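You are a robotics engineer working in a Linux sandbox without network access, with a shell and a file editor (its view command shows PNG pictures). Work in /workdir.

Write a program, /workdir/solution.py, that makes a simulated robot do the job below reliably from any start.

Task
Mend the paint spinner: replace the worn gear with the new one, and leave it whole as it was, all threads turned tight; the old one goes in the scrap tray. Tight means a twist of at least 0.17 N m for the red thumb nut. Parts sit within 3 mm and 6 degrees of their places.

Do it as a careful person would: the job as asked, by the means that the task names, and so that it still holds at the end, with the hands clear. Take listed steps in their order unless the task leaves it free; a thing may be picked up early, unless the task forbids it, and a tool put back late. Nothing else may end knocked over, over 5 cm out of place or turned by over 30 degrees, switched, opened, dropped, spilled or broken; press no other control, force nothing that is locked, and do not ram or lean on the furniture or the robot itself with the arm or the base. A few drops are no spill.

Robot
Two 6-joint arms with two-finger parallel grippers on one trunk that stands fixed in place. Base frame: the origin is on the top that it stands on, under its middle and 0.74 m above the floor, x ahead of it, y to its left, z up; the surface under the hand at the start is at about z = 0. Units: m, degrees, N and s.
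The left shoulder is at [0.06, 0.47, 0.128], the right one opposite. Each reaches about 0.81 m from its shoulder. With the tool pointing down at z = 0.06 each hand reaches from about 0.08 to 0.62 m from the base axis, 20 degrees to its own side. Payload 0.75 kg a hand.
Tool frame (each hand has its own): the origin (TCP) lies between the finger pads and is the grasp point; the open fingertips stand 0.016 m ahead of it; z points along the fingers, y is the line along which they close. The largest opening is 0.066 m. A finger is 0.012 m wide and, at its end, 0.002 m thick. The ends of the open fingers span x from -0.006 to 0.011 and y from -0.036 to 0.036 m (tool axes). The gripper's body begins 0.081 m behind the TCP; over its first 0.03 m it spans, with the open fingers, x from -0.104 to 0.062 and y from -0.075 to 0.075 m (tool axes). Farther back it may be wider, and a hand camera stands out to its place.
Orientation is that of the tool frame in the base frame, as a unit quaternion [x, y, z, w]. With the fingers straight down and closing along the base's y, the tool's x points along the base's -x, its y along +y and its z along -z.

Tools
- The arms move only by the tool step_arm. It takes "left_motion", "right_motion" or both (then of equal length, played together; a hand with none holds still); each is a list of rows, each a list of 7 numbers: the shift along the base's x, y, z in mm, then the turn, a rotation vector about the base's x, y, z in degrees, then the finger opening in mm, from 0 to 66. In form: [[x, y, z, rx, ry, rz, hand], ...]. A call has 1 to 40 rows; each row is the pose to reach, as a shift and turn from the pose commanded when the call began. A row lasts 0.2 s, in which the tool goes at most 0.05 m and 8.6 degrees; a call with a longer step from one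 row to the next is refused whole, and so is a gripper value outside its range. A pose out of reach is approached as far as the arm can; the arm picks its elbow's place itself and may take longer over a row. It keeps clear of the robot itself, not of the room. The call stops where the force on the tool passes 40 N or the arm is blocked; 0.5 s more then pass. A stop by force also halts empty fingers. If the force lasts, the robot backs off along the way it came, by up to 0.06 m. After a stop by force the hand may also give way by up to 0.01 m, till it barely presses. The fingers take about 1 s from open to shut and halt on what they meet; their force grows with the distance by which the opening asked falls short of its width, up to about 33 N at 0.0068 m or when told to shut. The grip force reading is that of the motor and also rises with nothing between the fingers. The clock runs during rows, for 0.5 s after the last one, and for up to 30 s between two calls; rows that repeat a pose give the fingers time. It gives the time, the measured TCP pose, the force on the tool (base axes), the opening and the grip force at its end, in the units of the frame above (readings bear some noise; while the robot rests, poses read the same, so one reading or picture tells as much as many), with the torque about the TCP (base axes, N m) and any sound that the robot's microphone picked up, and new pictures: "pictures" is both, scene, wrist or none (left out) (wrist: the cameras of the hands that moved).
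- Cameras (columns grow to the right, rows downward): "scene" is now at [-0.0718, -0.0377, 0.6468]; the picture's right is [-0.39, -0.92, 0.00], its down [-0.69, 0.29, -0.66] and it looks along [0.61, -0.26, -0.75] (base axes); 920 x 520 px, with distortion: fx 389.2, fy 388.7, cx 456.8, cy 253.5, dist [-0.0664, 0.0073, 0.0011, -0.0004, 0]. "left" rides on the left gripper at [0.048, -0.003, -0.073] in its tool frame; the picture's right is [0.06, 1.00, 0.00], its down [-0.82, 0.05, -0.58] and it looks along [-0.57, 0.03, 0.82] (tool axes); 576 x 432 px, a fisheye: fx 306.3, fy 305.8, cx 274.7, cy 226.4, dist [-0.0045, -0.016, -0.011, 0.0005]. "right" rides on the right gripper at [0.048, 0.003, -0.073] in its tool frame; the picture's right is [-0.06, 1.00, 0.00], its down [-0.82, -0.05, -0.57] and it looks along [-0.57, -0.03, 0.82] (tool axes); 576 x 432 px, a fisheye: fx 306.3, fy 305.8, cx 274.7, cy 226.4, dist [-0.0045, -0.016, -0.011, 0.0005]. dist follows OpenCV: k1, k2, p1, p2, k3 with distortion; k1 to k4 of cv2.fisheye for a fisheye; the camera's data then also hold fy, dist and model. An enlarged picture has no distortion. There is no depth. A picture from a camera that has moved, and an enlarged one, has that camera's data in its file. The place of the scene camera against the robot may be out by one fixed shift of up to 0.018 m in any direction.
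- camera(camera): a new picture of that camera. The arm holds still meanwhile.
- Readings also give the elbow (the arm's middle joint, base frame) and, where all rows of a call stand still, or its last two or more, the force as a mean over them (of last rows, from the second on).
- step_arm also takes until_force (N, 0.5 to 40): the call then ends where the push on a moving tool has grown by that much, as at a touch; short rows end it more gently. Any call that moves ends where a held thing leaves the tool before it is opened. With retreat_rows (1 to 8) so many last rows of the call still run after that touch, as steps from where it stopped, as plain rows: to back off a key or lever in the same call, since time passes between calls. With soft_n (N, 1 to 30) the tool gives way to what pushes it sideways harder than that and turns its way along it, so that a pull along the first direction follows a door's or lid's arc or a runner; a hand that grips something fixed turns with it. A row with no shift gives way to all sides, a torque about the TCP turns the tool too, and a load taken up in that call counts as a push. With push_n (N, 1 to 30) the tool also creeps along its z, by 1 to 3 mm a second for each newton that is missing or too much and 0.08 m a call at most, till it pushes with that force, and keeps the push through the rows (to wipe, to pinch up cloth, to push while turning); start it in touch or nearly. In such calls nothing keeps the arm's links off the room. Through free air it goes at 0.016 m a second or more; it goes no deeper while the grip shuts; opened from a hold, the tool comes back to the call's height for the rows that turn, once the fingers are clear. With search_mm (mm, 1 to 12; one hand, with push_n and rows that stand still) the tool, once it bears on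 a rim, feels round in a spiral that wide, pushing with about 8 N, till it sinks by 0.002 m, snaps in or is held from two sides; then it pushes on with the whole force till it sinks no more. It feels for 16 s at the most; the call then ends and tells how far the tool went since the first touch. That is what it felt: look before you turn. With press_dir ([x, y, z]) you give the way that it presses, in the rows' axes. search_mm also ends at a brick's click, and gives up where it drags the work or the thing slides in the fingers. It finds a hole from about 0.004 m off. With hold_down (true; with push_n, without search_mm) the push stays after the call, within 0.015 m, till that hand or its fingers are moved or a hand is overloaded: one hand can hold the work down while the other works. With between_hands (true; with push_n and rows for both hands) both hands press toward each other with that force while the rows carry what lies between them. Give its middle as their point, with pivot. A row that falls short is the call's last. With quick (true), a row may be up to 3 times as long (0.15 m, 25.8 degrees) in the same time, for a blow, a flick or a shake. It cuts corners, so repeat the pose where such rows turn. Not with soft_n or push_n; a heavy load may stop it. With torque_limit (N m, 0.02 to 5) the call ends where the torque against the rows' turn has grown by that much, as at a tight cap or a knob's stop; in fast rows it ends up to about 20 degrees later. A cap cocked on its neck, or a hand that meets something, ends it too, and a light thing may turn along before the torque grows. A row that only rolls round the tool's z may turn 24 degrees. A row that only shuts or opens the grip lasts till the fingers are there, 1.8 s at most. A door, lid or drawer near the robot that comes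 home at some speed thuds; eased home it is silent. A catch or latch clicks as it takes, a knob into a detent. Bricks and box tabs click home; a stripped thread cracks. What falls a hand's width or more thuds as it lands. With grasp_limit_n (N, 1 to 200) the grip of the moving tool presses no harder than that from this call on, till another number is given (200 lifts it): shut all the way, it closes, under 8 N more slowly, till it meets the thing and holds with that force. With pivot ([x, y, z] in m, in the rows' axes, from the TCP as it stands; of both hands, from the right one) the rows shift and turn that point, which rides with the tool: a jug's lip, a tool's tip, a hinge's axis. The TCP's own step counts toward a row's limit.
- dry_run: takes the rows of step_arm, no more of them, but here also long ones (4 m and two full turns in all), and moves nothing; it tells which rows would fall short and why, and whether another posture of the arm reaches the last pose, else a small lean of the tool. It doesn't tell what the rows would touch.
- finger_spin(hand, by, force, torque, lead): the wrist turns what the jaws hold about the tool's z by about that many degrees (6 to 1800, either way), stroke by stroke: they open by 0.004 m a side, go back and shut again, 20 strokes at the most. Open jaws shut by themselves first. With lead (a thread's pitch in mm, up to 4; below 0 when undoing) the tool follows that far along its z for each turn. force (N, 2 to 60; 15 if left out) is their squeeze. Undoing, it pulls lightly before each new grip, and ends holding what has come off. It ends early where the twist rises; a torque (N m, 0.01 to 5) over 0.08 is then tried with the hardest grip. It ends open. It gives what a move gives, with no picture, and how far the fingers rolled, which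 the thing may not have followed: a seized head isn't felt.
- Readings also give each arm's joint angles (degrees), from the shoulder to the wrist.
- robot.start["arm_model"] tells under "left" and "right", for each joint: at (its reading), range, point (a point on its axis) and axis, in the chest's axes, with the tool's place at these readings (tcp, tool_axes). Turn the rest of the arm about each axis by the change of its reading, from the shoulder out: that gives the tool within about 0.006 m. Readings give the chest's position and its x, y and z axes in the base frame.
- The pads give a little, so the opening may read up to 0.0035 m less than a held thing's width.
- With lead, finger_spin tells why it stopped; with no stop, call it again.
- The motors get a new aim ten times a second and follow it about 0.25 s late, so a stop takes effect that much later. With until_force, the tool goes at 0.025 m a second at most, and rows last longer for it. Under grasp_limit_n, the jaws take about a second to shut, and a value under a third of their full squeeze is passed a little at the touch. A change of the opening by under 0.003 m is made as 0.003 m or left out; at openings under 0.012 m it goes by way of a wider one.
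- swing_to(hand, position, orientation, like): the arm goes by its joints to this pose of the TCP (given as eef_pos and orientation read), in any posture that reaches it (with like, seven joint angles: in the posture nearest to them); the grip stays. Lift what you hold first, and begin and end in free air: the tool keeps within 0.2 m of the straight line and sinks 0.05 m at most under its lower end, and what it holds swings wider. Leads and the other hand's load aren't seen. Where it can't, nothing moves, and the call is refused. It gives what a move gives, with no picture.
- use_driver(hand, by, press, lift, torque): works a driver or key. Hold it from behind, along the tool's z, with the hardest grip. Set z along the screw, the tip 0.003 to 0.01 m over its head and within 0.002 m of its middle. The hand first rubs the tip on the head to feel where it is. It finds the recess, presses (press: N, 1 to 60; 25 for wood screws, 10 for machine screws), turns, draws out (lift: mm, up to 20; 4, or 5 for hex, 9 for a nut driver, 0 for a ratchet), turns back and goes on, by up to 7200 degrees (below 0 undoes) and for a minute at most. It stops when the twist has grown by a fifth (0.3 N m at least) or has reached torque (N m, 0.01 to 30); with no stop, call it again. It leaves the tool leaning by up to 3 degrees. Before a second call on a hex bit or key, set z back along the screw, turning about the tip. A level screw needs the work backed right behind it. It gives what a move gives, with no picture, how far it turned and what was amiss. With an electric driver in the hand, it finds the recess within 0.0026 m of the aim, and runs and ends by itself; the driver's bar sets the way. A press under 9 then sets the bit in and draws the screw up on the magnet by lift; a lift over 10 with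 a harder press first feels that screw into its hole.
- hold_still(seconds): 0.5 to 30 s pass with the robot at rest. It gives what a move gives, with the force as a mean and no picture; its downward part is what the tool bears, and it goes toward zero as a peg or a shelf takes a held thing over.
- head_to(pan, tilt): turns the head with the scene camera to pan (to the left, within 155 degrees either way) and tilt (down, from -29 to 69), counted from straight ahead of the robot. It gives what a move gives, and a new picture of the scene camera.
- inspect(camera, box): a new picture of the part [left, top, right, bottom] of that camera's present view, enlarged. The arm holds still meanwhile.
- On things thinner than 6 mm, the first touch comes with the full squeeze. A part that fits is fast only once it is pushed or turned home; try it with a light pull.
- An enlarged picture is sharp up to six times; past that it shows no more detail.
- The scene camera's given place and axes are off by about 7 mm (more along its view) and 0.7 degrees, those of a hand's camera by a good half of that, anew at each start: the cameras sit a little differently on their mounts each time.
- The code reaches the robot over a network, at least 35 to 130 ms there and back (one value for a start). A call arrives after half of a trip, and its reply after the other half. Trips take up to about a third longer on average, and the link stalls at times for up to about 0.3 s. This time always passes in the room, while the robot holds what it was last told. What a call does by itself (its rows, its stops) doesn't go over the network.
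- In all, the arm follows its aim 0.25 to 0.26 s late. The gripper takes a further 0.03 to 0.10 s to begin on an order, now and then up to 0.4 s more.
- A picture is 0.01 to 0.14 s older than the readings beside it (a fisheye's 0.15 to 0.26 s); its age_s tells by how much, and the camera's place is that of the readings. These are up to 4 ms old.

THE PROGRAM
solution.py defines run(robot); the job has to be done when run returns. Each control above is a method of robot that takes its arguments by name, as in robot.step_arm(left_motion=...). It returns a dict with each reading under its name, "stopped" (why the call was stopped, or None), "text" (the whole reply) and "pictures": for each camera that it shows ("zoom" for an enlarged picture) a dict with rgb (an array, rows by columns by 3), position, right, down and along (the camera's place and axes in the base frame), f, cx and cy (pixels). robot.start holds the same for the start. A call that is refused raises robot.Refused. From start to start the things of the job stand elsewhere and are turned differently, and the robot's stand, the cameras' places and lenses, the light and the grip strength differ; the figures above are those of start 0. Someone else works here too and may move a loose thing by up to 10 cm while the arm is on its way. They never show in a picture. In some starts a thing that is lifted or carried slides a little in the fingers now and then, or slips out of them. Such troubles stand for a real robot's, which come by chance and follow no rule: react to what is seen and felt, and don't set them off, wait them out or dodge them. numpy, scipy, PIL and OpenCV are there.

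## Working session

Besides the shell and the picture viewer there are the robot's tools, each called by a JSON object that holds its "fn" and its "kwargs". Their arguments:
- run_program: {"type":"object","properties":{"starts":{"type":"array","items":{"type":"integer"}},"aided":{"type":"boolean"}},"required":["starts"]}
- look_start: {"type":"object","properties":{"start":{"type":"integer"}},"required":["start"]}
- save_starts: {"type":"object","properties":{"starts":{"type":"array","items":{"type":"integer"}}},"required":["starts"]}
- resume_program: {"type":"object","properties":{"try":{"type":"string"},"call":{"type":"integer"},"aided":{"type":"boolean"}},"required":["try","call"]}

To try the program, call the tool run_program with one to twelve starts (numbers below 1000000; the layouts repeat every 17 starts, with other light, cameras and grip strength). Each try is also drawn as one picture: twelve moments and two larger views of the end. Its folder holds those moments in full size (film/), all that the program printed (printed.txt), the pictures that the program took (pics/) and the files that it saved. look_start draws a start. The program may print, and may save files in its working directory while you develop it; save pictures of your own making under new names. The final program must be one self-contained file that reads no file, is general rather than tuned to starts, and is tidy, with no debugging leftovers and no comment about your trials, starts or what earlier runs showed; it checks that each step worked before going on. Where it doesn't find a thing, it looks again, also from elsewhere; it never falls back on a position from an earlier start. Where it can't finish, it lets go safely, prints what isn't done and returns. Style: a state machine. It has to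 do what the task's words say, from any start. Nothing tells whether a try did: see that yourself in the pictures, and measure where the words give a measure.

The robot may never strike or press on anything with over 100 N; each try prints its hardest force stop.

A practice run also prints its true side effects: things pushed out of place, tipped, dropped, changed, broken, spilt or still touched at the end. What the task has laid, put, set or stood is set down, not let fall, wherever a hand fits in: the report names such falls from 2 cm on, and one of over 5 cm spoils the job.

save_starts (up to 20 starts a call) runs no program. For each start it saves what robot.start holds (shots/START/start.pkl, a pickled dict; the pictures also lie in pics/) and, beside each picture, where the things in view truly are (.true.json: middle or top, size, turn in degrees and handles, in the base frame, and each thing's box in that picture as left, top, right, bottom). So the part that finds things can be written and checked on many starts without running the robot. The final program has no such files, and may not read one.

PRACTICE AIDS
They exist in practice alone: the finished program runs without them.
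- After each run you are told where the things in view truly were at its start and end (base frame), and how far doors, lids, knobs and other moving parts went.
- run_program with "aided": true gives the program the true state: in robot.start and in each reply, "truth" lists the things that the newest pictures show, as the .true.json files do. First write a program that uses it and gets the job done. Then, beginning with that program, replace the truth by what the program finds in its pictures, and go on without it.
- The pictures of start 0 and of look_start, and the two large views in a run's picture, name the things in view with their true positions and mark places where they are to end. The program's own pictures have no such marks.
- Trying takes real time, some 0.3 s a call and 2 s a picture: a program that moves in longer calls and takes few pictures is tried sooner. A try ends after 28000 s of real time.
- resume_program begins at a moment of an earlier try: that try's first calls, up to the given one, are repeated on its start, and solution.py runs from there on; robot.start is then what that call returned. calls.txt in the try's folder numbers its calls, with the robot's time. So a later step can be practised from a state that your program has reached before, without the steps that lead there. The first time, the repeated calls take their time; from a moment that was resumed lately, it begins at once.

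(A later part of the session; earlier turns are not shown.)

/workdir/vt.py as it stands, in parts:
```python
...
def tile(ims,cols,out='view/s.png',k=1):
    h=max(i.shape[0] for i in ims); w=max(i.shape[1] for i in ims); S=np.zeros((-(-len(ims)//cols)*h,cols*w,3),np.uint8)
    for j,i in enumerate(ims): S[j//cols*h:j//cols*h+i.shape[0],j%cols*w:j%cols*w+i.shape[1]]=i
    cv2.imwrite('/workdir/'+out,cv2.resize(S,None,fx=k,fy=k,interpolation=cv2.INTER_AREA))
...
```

```bash
cd /workdir; for d in runs/029_*; do echo "== $d"; grep -E 'DROP|!!|^[A-Z]' $d/printed.txt | uniq -c | sed -e "s/'name': //; s/'centre': //; s/'foot_top_z': //" | grep -v 'injected' | cut -c1-200 | awk '{k=$2$3$4$5$6$7} k!=p{print} {p=k}' | head -12; done
```

```text
== runs/029_start0
      1 [117 169s] DROP platter hover 10 14 hand [302. -72. 138.] spinner [300. -77.] [{'grey platter', [0.298, -0.077, 0.068], 'tilt': 0, [0.058, 0.078]}]
      1 [210 305s] DROP worn gear hover 1 21 hand [ 296. -108.   64.] spinner [300. -76.] [{'worn gear', [0.294, -0.11, 0.036], 'tilt': 0, [0.025, 0.046]}]
      1 [366 523s] DROP platter hover 7 13 hand [303. -73. 122.] spinner [300. -76.] [{'grey platter', [0.298, -0.077, 0.068], 'tilt': 0, [0.058, 0.078]}]
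      1 [418 592s] DROP red nut hover 7 13 hand [303. -77. 118.] spinner [300. -77.] [{'red thumb nut', [0.298, -0.077, 0.091], 'tilt': 0, [0.084, 0.098]}]
      1 The nut has taken a twist of 0.29 N m.
      1 The spinner is mended.
== runs/029_start1
      1 [111 169s] DROP red nut far 5 10 hand [229. -29. 136.] spinner [363. -87.] [{'red thumb nut', [0.312, -0.035, 0.076], 'tilt': 90, [0.059, 0.092]}]
     12 PICK: the red nut is nowhere to be seen
      1 Not done: park the red nut, park the platter, park the bridge, park the black gear, scrap the worn gear, fit the new gear, fit the black gear, fit the bridge, fit the platter, fit the red nut,
== runs/029_start2
      1 [91 133s] DROP red nut far 4 8 hand [ 217. -173.  136.] spinner [306. -49.] [{'red thumb nut', [0.246, -0.196, 0.02], 'tilt': 90, [0.003, 0.036]}]
     12 PICK: the red nut is nowhere to be seen
      1 Not done: park the red nut, park the platter, park the bridge, park the black gear, scrap the worn gear, fit the new gear, fit the black gear, fit the bridge, fit the platter, fit the red nut,
== runs/029_start27
      1 [121 177s] DROP platter far 1 12 hand [180. -98. 134.] spinner [266. -66.] [{'grey platter', [0.271, -0.068, 0.068], 'tilt': 0, [0.058, 0.078]}]
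     12 PICK: the spinner is nowhere to be seen
      1 Not done: park the platter, park the bridge, park the black gear, scrap the worn gear, fit the new gear, fit the black gear, fit the bridge, fit the platter, fit the red nut, tighten the nut.
== runs/029_start28
      1 [111 160s] DROP red nut far 4 8 hand [ 221. -151.  136.] spinner [275. -15.] [{'red thumb nut', [0.25, -0.115, 0.015], 'tilt': 180, [0.008, 0.022]}]
      1 [309 460s] !! step_arm None [] {'heard': 'thud'}
      1 [312 462s] DROP black gear far 3 15 hand [ 396. -184.  134.] spinner [276. -15.] [{'black gear', [0.415, -0.27, 0.022], 'tilt': 15, [0.007, 0.037]}]
     11 PICK: the black gear is nowhere to be seen
      1 Not done: fit the black gear, fit the bridge, fit the platter, fit the red nut, tighten the nut, put the spinner back.
== runs/029_start32
      1 [111 165s] DROP red nut far 3 11 hand [ 248. -185.  133.] spinner [283. -28.] [{'red thumb nut', [0.361, -0.105, 0.015], 'tilt': 180, [0.008, 0.022]}]
     12 PICK: the red nut is not where it should be
      1 Not done: park the red nut, park the platter, park the bridge, park the black gear, scrap the worn gear, fit the new gear, fit the black gear, fit the bridge, fit the platter, fit the red nut,
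== runs/029_start4
      1 [144 240s] !! step_arm None [] {'heard': 'thud'}
      1 [147 242s] DROP bridge far 5 9 hand [ 218. -175.  137.] spinner [330. -31.] [{'orange gear bridge', [0.251, -0.129, 0.013], 'tilt': 0, [0.008, 0.018]}]
      1 [198 328s] !! step_arm None [] {'heard': 'thud'}
      1 [201 330s] DROP black gear far 6 10 hand [ 311. -246.  135.] spinner [330. -32.] [{'black gear', [0.331, -0.184, 0.016], 'tilt': 0, [0.008, 0.023]}]
      1 [253 415s] DROP worn gear far 1 15 hand [ 358. -153.  134.] spinner [330. -32.] [{'worn gear', [0.334, -0.065, 0.036], 'tilt': 0, [0.025, 0.046]}]
      1 [374 601s] DROP bridge far 5 9 hand [331. -27. 133.] spinner [330. -32.] [{'orange gear bridge', [0.296, -0.077, 0.045], 'tilt': 1, [0.039, 0.051]}]
      1 The nut has taken a twist of 0.28 N m.
      1 The spinner is mended.
== runs/029_start5
      1 [197 292s] !! step_arm None [] {'heard': 'thud'}
      1 [200 294s] DROP worn gear far 12 22 hand [ 363. -294.  132.] spinner [317. -60.] [{'worn gear', [0.378, -0.251, 0.022], 'tilt': 11, [0.007, 0.037]}]
      1 [264 403s] DROP new gear hover 3 13 hand [347. -79.  91.] spinner [317. -61.] [{'new gear', [0.35, -0.086, 0.036], 'tilt': 0, [0.025, 0.046]}]
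      1 PICK: the platter is not where it should be
      1 [402 608s] !! step_arm None [] {'heard': 'thud'}
      1 [405 610s] DROP platter far 1 18 hand [  29. -206.  134.] spinner [317. -60.] [{'grey platter', [0.008, -0.272, 0.01], 'tilt': 0, [0.0, 0.02]}]
      1 The nut has taken a twist of 0.31 N m.
      1 The spinner is mended.
== runs/029_start6
      1 [95 141s] DROP red nut far 1 11 hand [ 273. -108.  138.] spinner [280. -11.] [{'red thumb nut', [0.276, -0.01, 0.091], 'tilt': 0, [0.084, 0.098]}]
     12 PICK: the red nut is nowhere to be seen
      1 Not done: park the red nut, park the platter, park the bridge, park the black gear, scrap the worn gear, fit the new gear, fit the black gear, fit the bridge, fit the platter, fit the red nut,
== runs/029_start7
      1 [139 204s] DROP platter far 5 12 hand [ 100. -141.  131.] spinner [261.  -8.] [{'grey platter', [0.148, -0.083, 0.033], 'tilt': 17, [-0.011, 0.076]}]
      1 [171 263s] DROP platter far 1 7 hand [  83. -160.  133.] spinner [261.  -8.] [{'grey platter', [0.142, -0.092, 0.031], 'tilt': 16, [-0.01, 0.072]}]
      1 [191 300s] !! step_arm None [] {'heard': 'thud'}
      1 [194 302s] DROP platter far 1 7 hand [  82. -163.  132.] spinner [262.  -7.] [{'grey platter', [0.145, -0.093, 0.032], 'tilt': 16, [-0.008, 0.072]}]
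      1 [350 530s] !! step_arm None [] {'heard': 'thud'}
      1 [353 532s] DROP black gear far 3 16 hand [ 358. -231.  133.] spinner [262.  -8.] [{'black gear', [0.352, -0.322, 0.016], 'tilt': 0, [0.008, 0.023]}]
      1 The nut has taken a twist of 0.26 N m.
      1 The spinner is mended.
== runs/029_start8
      1 [92 137s] DROP red nut far 1 8 hand [ 377. -113.  138.] spinner [313. -45.] [{'red thumb nut', [0.308, -0.044, 0.091], 'tilt': 0, [0.084, 0.098]}]
     12 PICK: the red nut is nowhere to be seen
      1 Not done: park the red nut, park the platter, park the bridge, park the black gear, scrap the worn gear, fit the new gear, fit the black gear, fit the bridge, fit the platter, fit the red nut,
== runs/029_start9
      1 [185 282s] !! step_arm None [] {'heard': 'thud'}
      1 [188 284s] DROP black gear far 7 17 hand [ 416. -260.  137.] spinner [282. -24.] [{'black gear', [0.395, -0.182, 0.022], 'tilt': 14, [0.008, 0.036]}]
     12 PICK: the black gear is nowhere to be seen
      1 Not done: park the black gear, scrap the worn gear, fit the new gear, fit the black gear, fit the bridge, fit the platter, fit the red nut, tighten the nut, put the spinner back.
```

```bash
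cd /workdir && cat > t1.py <<'E'
import cv2,glob,numpy as np
from vt import tile
L=['runs/029_start32/v0248_red.png','runs/029_start32/v0251_red.png','runs/029_start2/v0479_red.png','runs/029_start9/v0594_black.png','runs/029_start28/v0678_black.png',sorted(glob.glob('runs/027_start71/v0[3-4]*_red.png'))[1]]
ims=[cv2.resize(cv2.imread(f),(420,420)) for f in L]
tile(ims,3)
E
python3 t1.py
```

```text
(no output)
```

View /workdir/view/s.png

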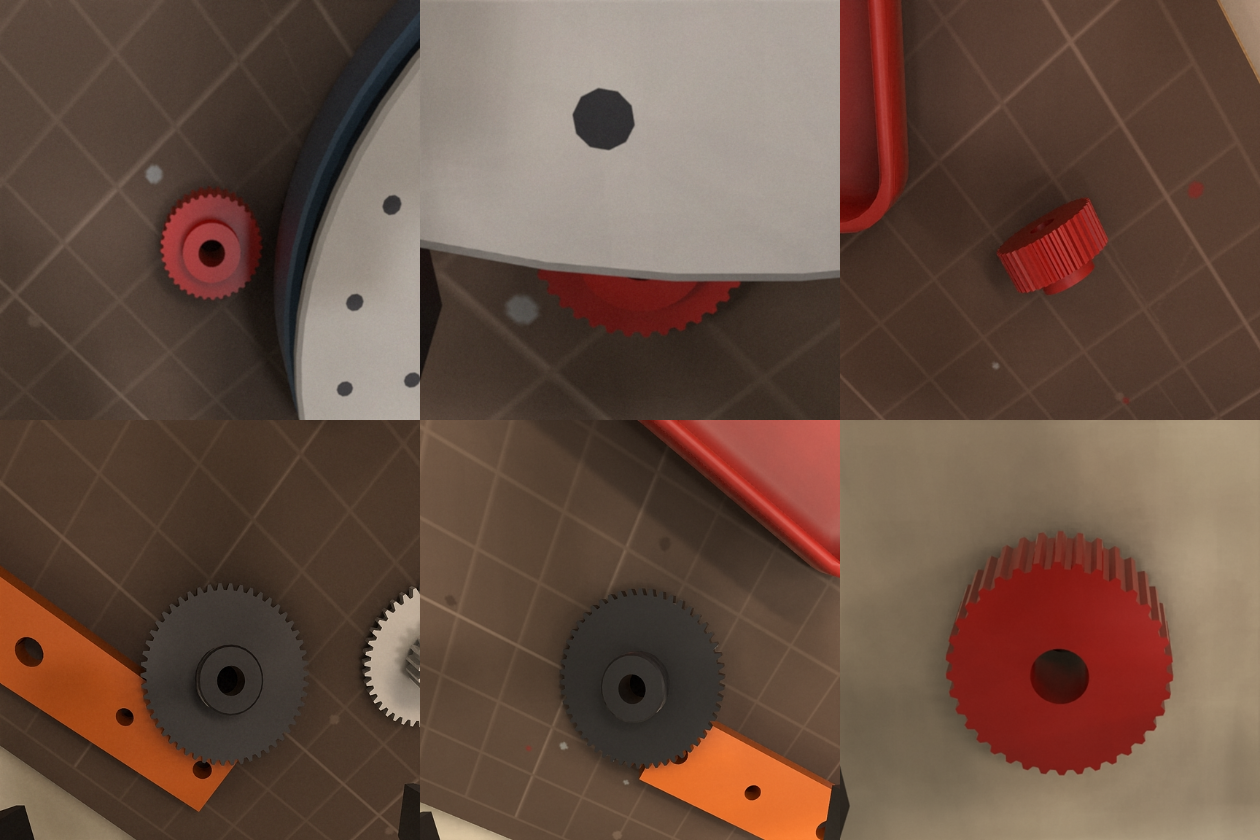

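```bash
cd /workdir && ls && cat build.sh && cat dev.json && wc -l src/*
```

```text
a2.py
baseT.pkl
bt.py
build.sh
cam.py
dev.json
dev2.py
dev3.py
dev4.py
devlib.py
e1.py
e10.py
e11.py
e12.py
e13.py
e14.py
e2.py
e3.py
e4.py
e5.py
e6.py
e7.py
e8.py
e9.py
ed.py
f1.py
f2.py
f3.py
g1.py
g10.py
g11.py
g12.py
g13.py
g14.py
g2.py
g3.py
g4.py
g5.py
g6.py
g7.py
g8.py
g9.py
kin.py
layouts.py
p1.py
park.png
park.py
pics
plot.py
rl.py
runs
s1.py
s2.py
s3.py
sc.py
shots
sk.py
solution.py
src
src_018
src_019
src_021
src_024
src_026
src_027
src_027b
start0
sv.py
t1.py
tools_sheet.py
view
vis0.py
vt.py
#!/bin/bash
# build.sh dev '{json}' | final
cd /workdir
cat src/a_head.py src/b_shapes.py src/c_view.py src/d_arm.py src/e_job.py > solution.py
if [ "$1" = dev ]; then cat src/z_dev.py >> solution.py; echo "${2:-{\}}" > dev.json; fi
python3 -c "import ast;ast.parse(open('solution.py').read())" && wc -l solution.py && cat dev.json
{"drop":4,"p":0.35,"ph":0.04,"const":{"PATIENCE":12}}
   84 src/a_head.py
  125 src/b_shapes.py
  181 src/c_view.py
  239 src/d_arm.py
  571 src/e_job.py
  115 src/z_dev.py
 1315 total
```

```bash
cd /workdir && cat src/e_job.py 2>/dev/null || cat src/e_job*
```

```text
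# ------------------------------------------------------------------------------------------ job

class State(Enum):
    SURVEY = auto()
    CALIBRATE = auto()
    DRAW_NEAR = auto()
    UNSCREW = auto()
    PICK = auto()
    PARK = auto()
    SCRAP = auto()
    FIT = auto()
    SCREW_ON = auto()
    TIGHTEN = auto()
    PUT_BACK = auto()
    LEAVE = auto()
    RECOVER = auto()
    GIVE_UP = auto()
    DONE = auto()


class Job:
    """The state machine. Each state is a method that checks its own result and returns the next state."""

    WORK_REACH = 515        # the farthest from the shoulder that the hand works upright over the spinner
    STROKE = 160            # how far the last joint turns either way on the nut
    THREAD = 6              # the length of the nut's thread, with a pitch of 1
    TIGHT = .17             # the least twist in N m that counts as tight
    CLEAR = 127             # how high over the board the tool travels
    PATIENCE = 14           # how many setbacks it puts up with
    POLE = (-60, 0)         # the robot's own neck
    FIELD = (330, -130)     # the middle of the part of the table that it searches

    def __init__(self, robot):
        self.robot, self.arm = robot, Arm(robot, 'right')
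        self.plan = [(NUT, State.PARK), (PLATTER, State.PARK), (BRIDGE, State.PARK), (BLACK, State.PARK),
                     (WORN, State.SCRAP), (NEW, State.FIT), (BLACK, State.FIT), (BRIDGE, State.FIT),
                     (PLATTER, State.FIT), (NUT, State.FIT)]
        self.mounted = {WORN, BLACK, BRIDGE, PLATTER, NUT}
        self.place = {}             # where each loose thing was last seen
        self.held = None            # the thing in the hand
        self.hold = None            # its pose in the tool's frame
        self.board = None
        self.origin = None          # where the spinner belongs
        self.scene_shift = np.zeros(3)
        self.level = 8              # the height of the board's top
        self.failed = None          # the state of the last setback
        self.retried = False        # whether the held part has been tried twice in this grip

    def run(self):
        state, setbacks = State.SURVEY, 0
        while state is not State.DONE:
            try:
                state = getattr(self, state.name.lower())()
            except (Setback, self.robot.Refused) as setback:
                print(f'{state.name}: {setback}')
                setbacks += 1
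                self.failed = self.failed if state is State.RECOVER else state
                state = State.RECOVER if setbacks <= self.PATIENCE else State.GIVE_UP

    # states

    def survey(self):
        """Gets both arms out of the way and finds the things from the head."""
        Arm(self.robot, 'left').swing(down(250, 330, 220, 150))
        self.arm.swing(self.rest())
        for pan, tilt in (-15, 60), (-35, 55), (5, 55):
            view = self.overview(pan, tilt)
            turns = [pose(*self.FIELD, rz=a) for a in span(8, 1)]
            (board, _), = view.peaks(turns, level_grid(200, 4), BOARD_RIM, 3)
            depths = [board @ pose(z=z, rz=a) for z in span(24, 4) for a in span(1, .5)]
            (board, score), = view.peaks(depths, level_grid(30, 3), BOARD_RIM, 3)
            view.pose, self.board = (raised(T, -board[2, 3]) for T in (view.pose, board))
            heights = {PLATTER: self.level + PLATTER.seat[1], NEW: self.level, TRAY: self.level}
            found = {thing: spot(view, thing, pose(*self.FIELD, z), 300) for thing, z in heights.items()}
            if all(found.values()) and score > .4:
                self.place = {thing: poses[0] for thing, poses in found.items()}
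                self.scene_shift[2] = -board[2, 3]
                return State.CALIBRATE
        raise Setback('the things are not all in sight')

    def calibrate(self):
        """Finds how the hand and its camera truly stand, from several views of the platter."""
        arm, expected, sights = self.arm, self.place[PLATTER], []
        over = self.above(self.grasp_pose(PLATTER, self.find(PLATTER)))
        for roll, side in (-120, 0), (120, 0), (0, 45), (0, -45):
            arm.roll(roll)
            arm.move(over @ pose(abs(side) / 2, side, rz=roll))
            view = arm.look(PLATTER.hull(self.place[PLATTER], 15))
            platter = self.measure(PLATTER, self.place[PLATTER], view=view, spread=25)
            sights.append((arm.joints, inv(view.pose) @ platter))
        arm.move(over)
        arm.calibrate(sights)
        platter = self.find(PLATTER)
        self.origin, self.level = platter[:2, 3].copy(), platter[2, 3] - PLATTER.seat[1]
        shift = (platter - expected)[:3, 3]
        if norm(shift[:2]) < 50:
            self.scene_shift, self.board = self.scene_shift + shift, moved(self.board, shift)
            self.place.update({thing: moved(self.place[thing], shift) for thing in (NEW, TRAY)})
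        return State.DRAW_NEAR

    def draw_near(self):
        """Slides the spinner over the board to where the hand can work on it upright."""
        for _ in range(3):
            if self.arm.reach(self.find_spinner()) <= self.WORK_REACH:
                return State.UNSCREW
            self.slide(self.work_place())
        raise Setback('the spinner does not come within reach')

    def unscrew(self):
        """Turns the nut back, stroke by stroke, until it rests loose on the spindle."""
        arm = self.arm
        self.reach_for_nut(self.STROKE)
        rise = self.nut_rise()
        for _ in range(12):
            self.close_on(NUT, 25)
            arm.roll(-self.STROKE, -self.STROKE / 180)
            arm.grip(NUT.width + 10)
            arm.roll(self.STROKE if rise < self.THREAD - .6 else 0)
            if rise >= self.THREAD - .6:
                self.rise()
                return State.PICK
            rise = self.nut_rise()
        raise Setback('the nut does not come loose')

    def pick(self):
        """Takes the next part off the spinner or from the table."""
        (thing, then), arm = self.plan[0], self.arm
        if thing in self.mounted:
            self.find_spinner()
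            self.place[thing] = self.seat(thing)
        elif not self.on_spinner(self.place[thing]):
            self.find_spinner()
        self.reach_for(thing, self.roomy_grasp(thing, self.find(thing)), 1.2)
        self.close_on(thing)
        self.held, self.hold, self.retried = thing, inv(arm.pose) @ self.place[thing], False
        if thing is self.marker:
            self.place.setdefault(BASE, self.place[PLATTER] @ pose(z=-PLATTER.seat[1]))
        self.mounted.discard(thing)
        self.rise(5 if self.on_spinner(self.place[thing]) else 12)
        self.check_hold()
        return then

    def park(self):
        """Lays the part on a free spot."""
        thing = self.held
        self.lay_down(self.free_place(thing))
        self.measure(thing, self.place[thing])
        return self.next_part()

    def scrap(self):
        """Lays the worn gear in the middle of the tray."""
        tray = self.find(TRAY)
        self.lay_down(pose(*tray[:3, 3] + 4 * UP, rz=self.arm.bearing(tray) + 180))
        gear, tray = (self.measure(thing, self.place[thing]) for thing in (WORN, TRAY))
        if abs((inv(tray) @ gear)[:2, 3]).max() > 32:
            raise Setback('the worn gear is not in the tray')
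        return self.next_part()

    def fit(self):
        """Threads the part over its pin and takes it down to its seat."""
        thing, arm = self.held, self.arm
        loose = pose(z=self.THREAD * (thing is NUT))

        def entry():
            self.check_hold()
            if thing is not PLATTER:
                self.measure(self.marker, self.place[self.marker])
            return self.seat(thing) @ pose(z=thing.pin - thing.seat[1]) @ inv(self.hold)

        if self.retried and thing is not PLATTER:
            self.find_spinner()
        self.travel(self.seat(thing) @ inv(self.hold))
        tip = entry()
        if angle(self.hold[:3, 2], -UP) > 10:
            return self.regrip()
        tip = self.home_in(tip, entry, 8, thing.leeway, 0 if thing.round else thing.radius)
        arm.sink(tip[2, 3] - 7)
        if arm.pose[2, 3] > tip[2, 3] - 4:
            arm.sink(tip[2, 3] - 11)
        self.check_hold()
        part = inv(self.seat(thing)) @ arm.pose @ self.hold
        if part[2, 3] + thing.seat[1] > thing.pin - 2.5 or angle(part[:3, 2], UP) > 8:
            raise Setback(f'the {thing.name} missed its pin')
        self.bed(self.seat(thing) @ loose)
        self.let_go()
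        seat = self.seat(thing) @ loose
        self.mounted.add(thing)
        for _ in range(2):
            if thing is not PLATTER:
                self.measure(self.marker, self.place[self.marker])
                seat = self.seat(thing) @ loose
            off = inv(seat) @ self.measure(thing, seat)
            if norm(off[:3, 3]) < 2.5 and angle(off[:3, 2], UP) < 4:
                return self.next_part()
        raise Setback(f'the {thing.name} does not sit right')

    def screw_on(self):
        """Runs the nut down in whole strokes, for as long as none of them can reach the end of the thread."""
        arm = self.arm
        self.reach_for_nut(-self.STROKE)
        for _ in range(9):
            rise = self.nut_rise()
            if rise < 2.2:
                return State.TIGHTEN
            push = 3 * (rise > self.THREAD - 1)
            self.close_on(NUT, 8)
            arm.roll(self.STROKE, push + self.STROKE / 180, torque_limit=.15)
            arm.grip(NUT.width + 10)
            arm.roll(-self.STROKE, -push)
        raise Setback('the nut does not run down')

    def tighten(self):
        """Turns the nut on by a few degrees at a time until the twist, less the wrist's friction, is ample."""
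        arm, twists = self.arm, [.1] * 9
        self.reach_for_nut(-self.STROKE)
        for _ in range(4):
            self.close_on(NUT, 28)
            turn = 3
            while arm.goal_joints[5] < self.STROKE:
                arm.roll(arm.goal_joints[5] + turn, turn / 360)
                twists.append(arm.twist)
                strain = np.array(twists) - np.median(twists)
                if strain[-3:].min() > 1.4 * self.TIGHT or strain[-8:].min() > 1.1 * self.TIGHT:
                    self.let_go()
                    if self.nut_rise() > 1.2:
                        raise Setback('the nut has stuck short of the platter')
                    print(f'The nut has taken a twist of {strain[-3:].mean():.2f} N m.')
                    return State.PUT_BACK
                turn = 12 if strain[-1] < .1 else 3
            arm.grip(NUT.width + 10)
            arm.roll(-self.STROKE)
        raise Setback('the nut does not get tight')

    def put_back(self):
        """Slides the spinner back to where it stood."""
        for leeway in 18, 25, 32:
            if norm(self.find_spinner()[:2, 3] - self.origin) < leeway:
                return State.LEAVE
            self.slide(self.origin)
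        raise Setback('the spinner does not come back to its place')

    def leave(self):
        self.rise()
        self.arm.move(self.rest())
        print('The spinner is mended.')
        return State.DONE

    def recover(self):
        """Gets the hand clear after a setback, and tells which state to go on with."""
        arm = self.arm
        if self.held and arm.width < self.held.width - 4:
            self.note_loss()
        if self.held:
            self.rise(5)
        else:
            self.let_go()
        arm.swing(arm.goal)
        if not self.held:
            return State.PICK if self.failed in (State.PARK, State.SCRAP, State.FIT) else self.failed
        if self.failed is State.FIT and self.retried:
            return self.regrip()
        self.retried = True
        return self.plan[0][1]

    def give_up(self):
        """Sets down what the hand holds, gets clear and tells what is left to do."""
        with suppress(Setback, self.robot.Refused):
            if self.held and self.arm.width > self.held.width - 4:
                self.lay_down(self.free_place(self.held))
            self.let_go()
            self.arm.move(self.rest())
        left = [f'{then.name.lower()} the {thing.name}' for thing, then in self.plan]
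        left += ['tighten the nut'] * (self.failed not in (State.PUT_BACK, State.LEAVE))
        if self.origin is not None and norm(self.place[self.marker][:2, 3] - self.origin) > 32:
            left += ['put the spinner back']
        print('Not done: ' + ', '.join(left or ['move the hand clear']) + '.')
        return State.DONE

    # the spinner

    @property
    def marker(self):
        """The thing that shows where the spinner is."""
        return PLATTER if PLATTER in self.mounted else BASE

    def find_spinner(self):
        """Measures the spinner. If someone else has moved it, it belongs where they put it."""
        last = self.place[self.marker]
        jump = (self.find(self.marker) - last)[:2, 3]
        if norm(jump) > 30:
            self.origin += jump
        return self.place[self.marker]

    def on_spinner(self, T):
        return norm((T - self.place[self.marker])[:2, 3]) < BASE.radius

    def seat(self, thing):
        """The thing's place in the spinner."""
        return self.place[self.marker] @ pose(thing.seat[0], 0, thing.seat[1] - self.marker.seat[1])

    def nut_rise(self):
        """How far the nut stands above the platter's hub."""
        platter = self.measure(PLATTER, self.place[PLATTER])
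        return (inv(platter) @ self.measure(NUT, self.place[NUT]))[2, 3] - PLATTER.height

    def reach_for_nut(self, roll):
        """Brings the open fingers round the nut on its spindle, with the last joint at this roll."""
        self.find_spinner()
        self.reach_for(NUT, self.grasp_pose(NUT, self.measure(NUT, self.seat(NUT), spread=12), roll), .8)

    def work_place(self):
        """A spot on the board within reach to which the spinner has a free way."""
        here, shoulder = self.place[PLATTER][:2, 3], self.arm.shoulder[:2]
        places = here + level_grid(200, 5)[:, :2]
        places = places[norm(places - shoulder, axis=1) < self.WORK_REACH - 10]
        room = [self.over_board(places) - 10, self.WORK_REACH + 70 - norm(places - shoulder, axis=1)]
        for thing, share in product((NEW, TRAY), (.5, 1)):
            between = here + share * (places - here)
            room.append(norm(between - self.place[thing][:2, 3], axis=1) - thing.radius - 25)
        return places[np.argmax(np.minimum(np.min(room, 0), 95) - .05 * norm(places - here, axis=1))]

    def slide(self, to):
        """Slides the whole spinner by the platter's hub, steering so that it does not turn."""
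        arm, here = self.arm, self.place[PLATTER]
        far = max(here, moved(here, np.r_[to - here[:2, 3], 0]), key=arm.reach)
        self.reach_for(PLATTER, moved(self.grasp_pose(PLATTER, far), (here - far)[:3, 3] + [0, 0, 2]), 2.5)
        self.close_on(PLATTER, 25)
        grasp, lead = arm.goal, 25      # the arm gives way most sideways, so there the command leads most
        for _ in range(12):
            before, platter = arm.pose, self.place[PLATTER]
            left, turned = np.r_[to - platter[:2, 3], 0], wrap(gap(platter, here)[5], PLATTER.period)
            if norm(left) < 10:
                break
            way, sideways = left / norm(left), np.cross(UP, before[:3, 3] - arm.shoulder) / arm.reach(before)
            push = way * min(norm(left) + 5, 40) + sideways * (way @ sideways) * lead
            grasp = moved(grasp, turn=-turned * UP)
            try:
                arm.press(moved(grasp, (before - grasp)[:3, 3] * [1, 1, 0] + push), step=8)
            finally:
                self.place[PLATTER] = arm.pose @ inv(before) @ platter
            self.measure(PLATTER, self.place[PLATTER])
            if norm(gap(arm.pose, before)[:2]) < 4:
                lead = min(lead + 8, 50)
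        self.let_go()

    # finding

    def measure(self, thing, *guesses, view=None, spread=8):
        """Measures a thing near one of the guesses with the hand's camera, and notes its place."""
        view = view or self.arm.look(thing.hull(guesses[0], spread))
        if self.held not in (None, thing):
            view.hide(self.held.hull(self.arm.pose @ self.hold, 2))
        T = locate(view, thing, guesses, spread)
        if T is None:
            raise Setback(f'the {thing.name} is not where it should be')
        self.place[thing] = T
        return T

    def find(self, thing):
        """Brings the hand over a thing and measures it, looking around for it if need be."""
        for guess in self.guesses(thing):
            if 130 < self.arm.reach(guess) < 680 and norm(guess[:2, 3] - self.POLE) > 125:
                self.travel(self.grasp_pose(thing, guess))
                with suppress(Setback):
                    return self.measure(thing, guess, spread=30)
        raise Setback(f'the {thing.name} is nowhere to be seen')

    def guesses(self, thing):
        """Where the thing may be: its last place, then what the head sees, then what the hand sees from high up."""
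        arm, last = self.arm, self.place[thing]
        yield last
        heights = [last[2, 3], self.level][:1 + (last[2, 3] > self.level + 12)]
        middles = [pose(*last[:2, 3], height, rz=heading(last[:3, 0])) for height in heights]
        arm.move(self.rest())
        x, y = last[:2, 3] - self.POLE
        view = self.overview(heading([x, y]), min(65, heading([np.hypot(x, y), 650])))
        for middle in middles:
            yield from spot(view, thing, middle, 200)
        for yaw in arm.bearing(last) + np.array([180, 90, 270]):
            self.rise()
            arm.move(arm.leaned(down(*last[:2, 3], 230, yaw) @ pose(x=90)))
            view = arm.look()
            for middle in middles:
                yield from spot(view, thing, middle, 160, count=2)

    def overview(self, pan, tilt):
        view = View(self.robot.head_to(pan=float(pan), tilt=float(tilt))['pictures']['scene'])
        view.pose = moved(view.pose, self.scene_shift)
        return view

    def over_board(self, places):
        """How far inside the board's rim these places lie."""
        local = apply(inv(self.board), np.c_[places, np.zeros(len(places))])
        return (abs(BOARD_RIM[:, :2]).max(0) - abs(local[:, :2])).min(1)

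    def obstacles(self, thing):
        """Discs that cover the other things and the robot's own feet."""
        discs = [disc for other, T in self.place.items() if other is not thing for disc in other.discs(T)]
        return discs + [(self.POLE, 110), (self.arm.shoulder[:2], 110)]

    def free_place(self, thing):
        """A flat spot near the spinner with room for the thing, and none that a big part will need."""
        places, shoulder = level_grid(400, 10)[:, :2] + [250, -150], self.arm.shoulder[:2]
        on_board, reach = self.over_board(places) > 0, norm(places - shoulder, axis=1)
        detour = norm(places - self.place[self.marker][:2, 3], axis=1)
        taken = self.obstacles(thing)

        def merit(part, yaw):
            room = [reach - 190, 520 - reach, norm(places - self.POLE, axis=1) - 190]
            for offset, radius in part.discs(pose(rz=yaw)):
                at = places + offset
                room += [np.where(on_board, 35 + self.over_board(at), 15 - self.over_board(at)) - radius,
                         at[:, 0] + 70 - radius, 500 - at[:, 0] - radius, at[:, 1] + 590 - radius]
                room += [norm(at - middle, axis=1) - size - radius for middle, size in taken]
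            return np.minimum(np.min(room, 0), 40) - .03 * detour

        bigger = [part for part in (PLATTER, BRIDGE) if part in self.mounted and part.radius > thing.radius]
        for part in bigger + [thing]:
            yaw = max(-90, 180, key=lambda turn: merit(part, turn).max())
            best = merit(part, yaw).argmax()
            T = pose(*places[best], self.level - 8 * (not on_board[best]), rz=yaw)
            taken += part.discs(T)
        return T

    # handling

    def rest(self):
        return down(*self.arm.shoulder[:2] + [230, 10], 230, 180)

    def grasp_pose(self, thing, T, roll=0):
        """The tool's pose that holds the thing at T: along the thing's x, or with the last joint at this roll."""
        arm = self.arm
        pads = T @ pose(z=thing.tips + 4)
        if thing in (PLATTER, NUT) or thing.period < 180 and not self.on_spinner(T):
            pads = facing(pads, arm.bearing(T) + 180 - roll)
        pads = raised(arm.leaned(raised(pads @ pose(rx=180), 30)), -30)
        return pads @ pose(-thing.aside, 0, -12)

    def roomy_grasp(self, thing, T):
        """The grasp of the thing at T, rolled if the open fingers would come too near to something else."""
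        def cramp(G):
            fingers = apply(G, [(0, side * (thing.width / 2 + 35), 0) for side in (-1, 1)])[:, :2]
            return max(0, *(size - norm(fingers - middle, axis=1).min() for middle, size in self.obstacles(thing)))

        rolls = [0] if self.on_spinner(T) else [0, 90, 45, -45]
        return min((self.grasp_pose(thing, T, roll) for roll in rolls), key=cramp)

    def above(self, T):
        return self.arm.leaned(T @ pose(z=min(0, T[2, 3] - self.level - self.CLEAR)))

    def rise(self, step=20):
        way = self.level + self.CLEAR - self.arm.goal[2, 3]
        if way > 10:
            self.arm.move(self.arm.leaned(raised(self.arm.goal, way)), step=step)

    def travel(self, T):
        """Goes over everything to a pose above T."""
        self.rise()
        self.arm.move(self.above(T))

    def home_in(self, T, look_again, height, leeway, lever=0):
        """Comes to rest where the shoulder alone will lower the tool into T, which look_again measures anew."""
        arm = self.arm

        def miss():
            off = gap(T, arm.swung(arm.pose, T[2, 3] - arm.pose[2, 3]))
            return max(norm(off[:2]) + lever * np.radians(abs(off[5])) / 2, norm(off[3:5]) * leeway)

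        for attempt in range(20):
            arm.settle(arm.swung(T, height))
            enough = leeway * (1 + attempt / 15)
            if attempt == 0 or miss() < enough:
                T = look_again()
                if miss() < enough:
                    return T
        raise Setback('the hand does not come to rest on its mark')

    def reach_for(self, thing, G, leeway):
        """Brings the open fingers round the thing, into the pose G."""
        arm = self.arm
        offset = inv(self.place[thing]) @ G
        arm.opening = thing.width + 22
        self.travel(G)
        hover = thing.height - thing.tips + 6
        G = self.home_in(G, lambda: self.measure(thing, self.place[thing]) @ offset, hover, leeway)
        arm.sink(G[2, 3] + 1, step=6)
        for _ in range(3):
            if G[2, 3] + 1 < arm.pose[2, 3] < arm.goal[2, 3] + 7:
                arm.sink(arm.goal[2, 3] + G[2, 3] - arm.pose[2, 3])
        if arm.pose[2, 3] > G[2, 3] + 3:
            raise Setback(f'the fingers do not get round the {thing.name}')
        arm.relax()

    def close_on(self, thing, force=20):
        self.arm.grip(0, force)
        if not -3 < self.arm.width - thing.width < 2:
            raise Setback(f'the fingers have not got the {thing.name}')

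    def feel_hold(self):
        if self.arm.width < self.held.width - 4:
            raise Setback(f'the {self.held.name} has slipped out')

    def note_loss(self):
        """Notes where the thing that has slipped out will have come down."""
        thing, T = self.held, self.arm.pose @ self.hold
        fallen = pose(*T[:2, 3], self.level, rz=heading(T[:3, 0]))
        self.place[thing], self.held = self.seat(thing) if self.on_spinner(T) else fallen, None

    def check_hold(self):
        """Measures how the thing sits in the fingers; it may have tipped about the line between them."""
        thing, arm = self.held, self.arm
        self.feel_hold()
        last, pads = self.place[thing], pose(2.5, 0, 12)
        tipped = [arm.pose @ pads @ pose(ry=pitch) @ inv(pads) @ self.hold for pitch in (0, 9, -9, 18, -18, 27, -27)]
        hold = inv(arm.pose) @ self.measure(thing, *tipped)
        turn = heading(hold[:3, 0])
        self.place[thing], self.hold = last, hold @ pose(rz=turn - wrap(turn, thing.period))

    def bed(self, seat):
        """Takes the held part down its pin until its seat bears it, rocking it where teeth or posts hold it up."""
        thing, arm = self.held, self.arm
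        lowest, stalls = np.inf, 0
        while stalls < 6:
            height = (inv(seat) @ arm.pose @ self.hold)[2, 3]
            stalls = stalls + 1 if height > lowest - 1.5 else 0
            if height < (2.5 if stalls else 1) and arm.borne():
                return
            if height < -4:
                break
            rock = np.degrees(2 / thing.radius) * (-1) ** stalls * (stalls > 0 and height > 1)
            arm.press(seat @ pose(z=max(height - 10, min(height, 0) - 5), rz=rock) @ inv(self.hold))
            lowest = min(lowest, height)
        raise Setback(f'the {thing.name} does not come down on its seat')

    def lay_down(self, place):
        """Carries the held thing to this place and lowers it until it is borne."""
        thing, arm = self.held, self.arm
        self.travel(place @ inv(self.hold))
        with suppress(Setback):
            self.check_hold()
        self.feel_hold()
        T = place @ inv(self.hold)
        arm.move(raised(T, 9))
        for height in range(5, -22, -3):
            before = arm.pose[2, 3]
            arm.press(raised(T, height))
            if before - arm.pose[2, 3] < 1.3 and arm.borne():
                return self.let_go()
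        raise Setback(f'nothing bears the {thing.name}')

    def let_go(self):
        arm = self.arm
        arm.relax()
        if self.held:
            self.place[self.held], self.held = arm.pose @ self.hold, None
        arm.grip(min(66, arm.width + 22))
        self.rise()

    def regrip(self):
        """Has the held part laid down and taken afresh."""
        self.plan.insert(0, (self.held, State.PARK))
        return State.PARK

    def next_part(self):
        self.plan.pop(0)
        return State.PICK if self.plan else State.SCREW_ON


def run(robot):
    Job(robot).run()
```

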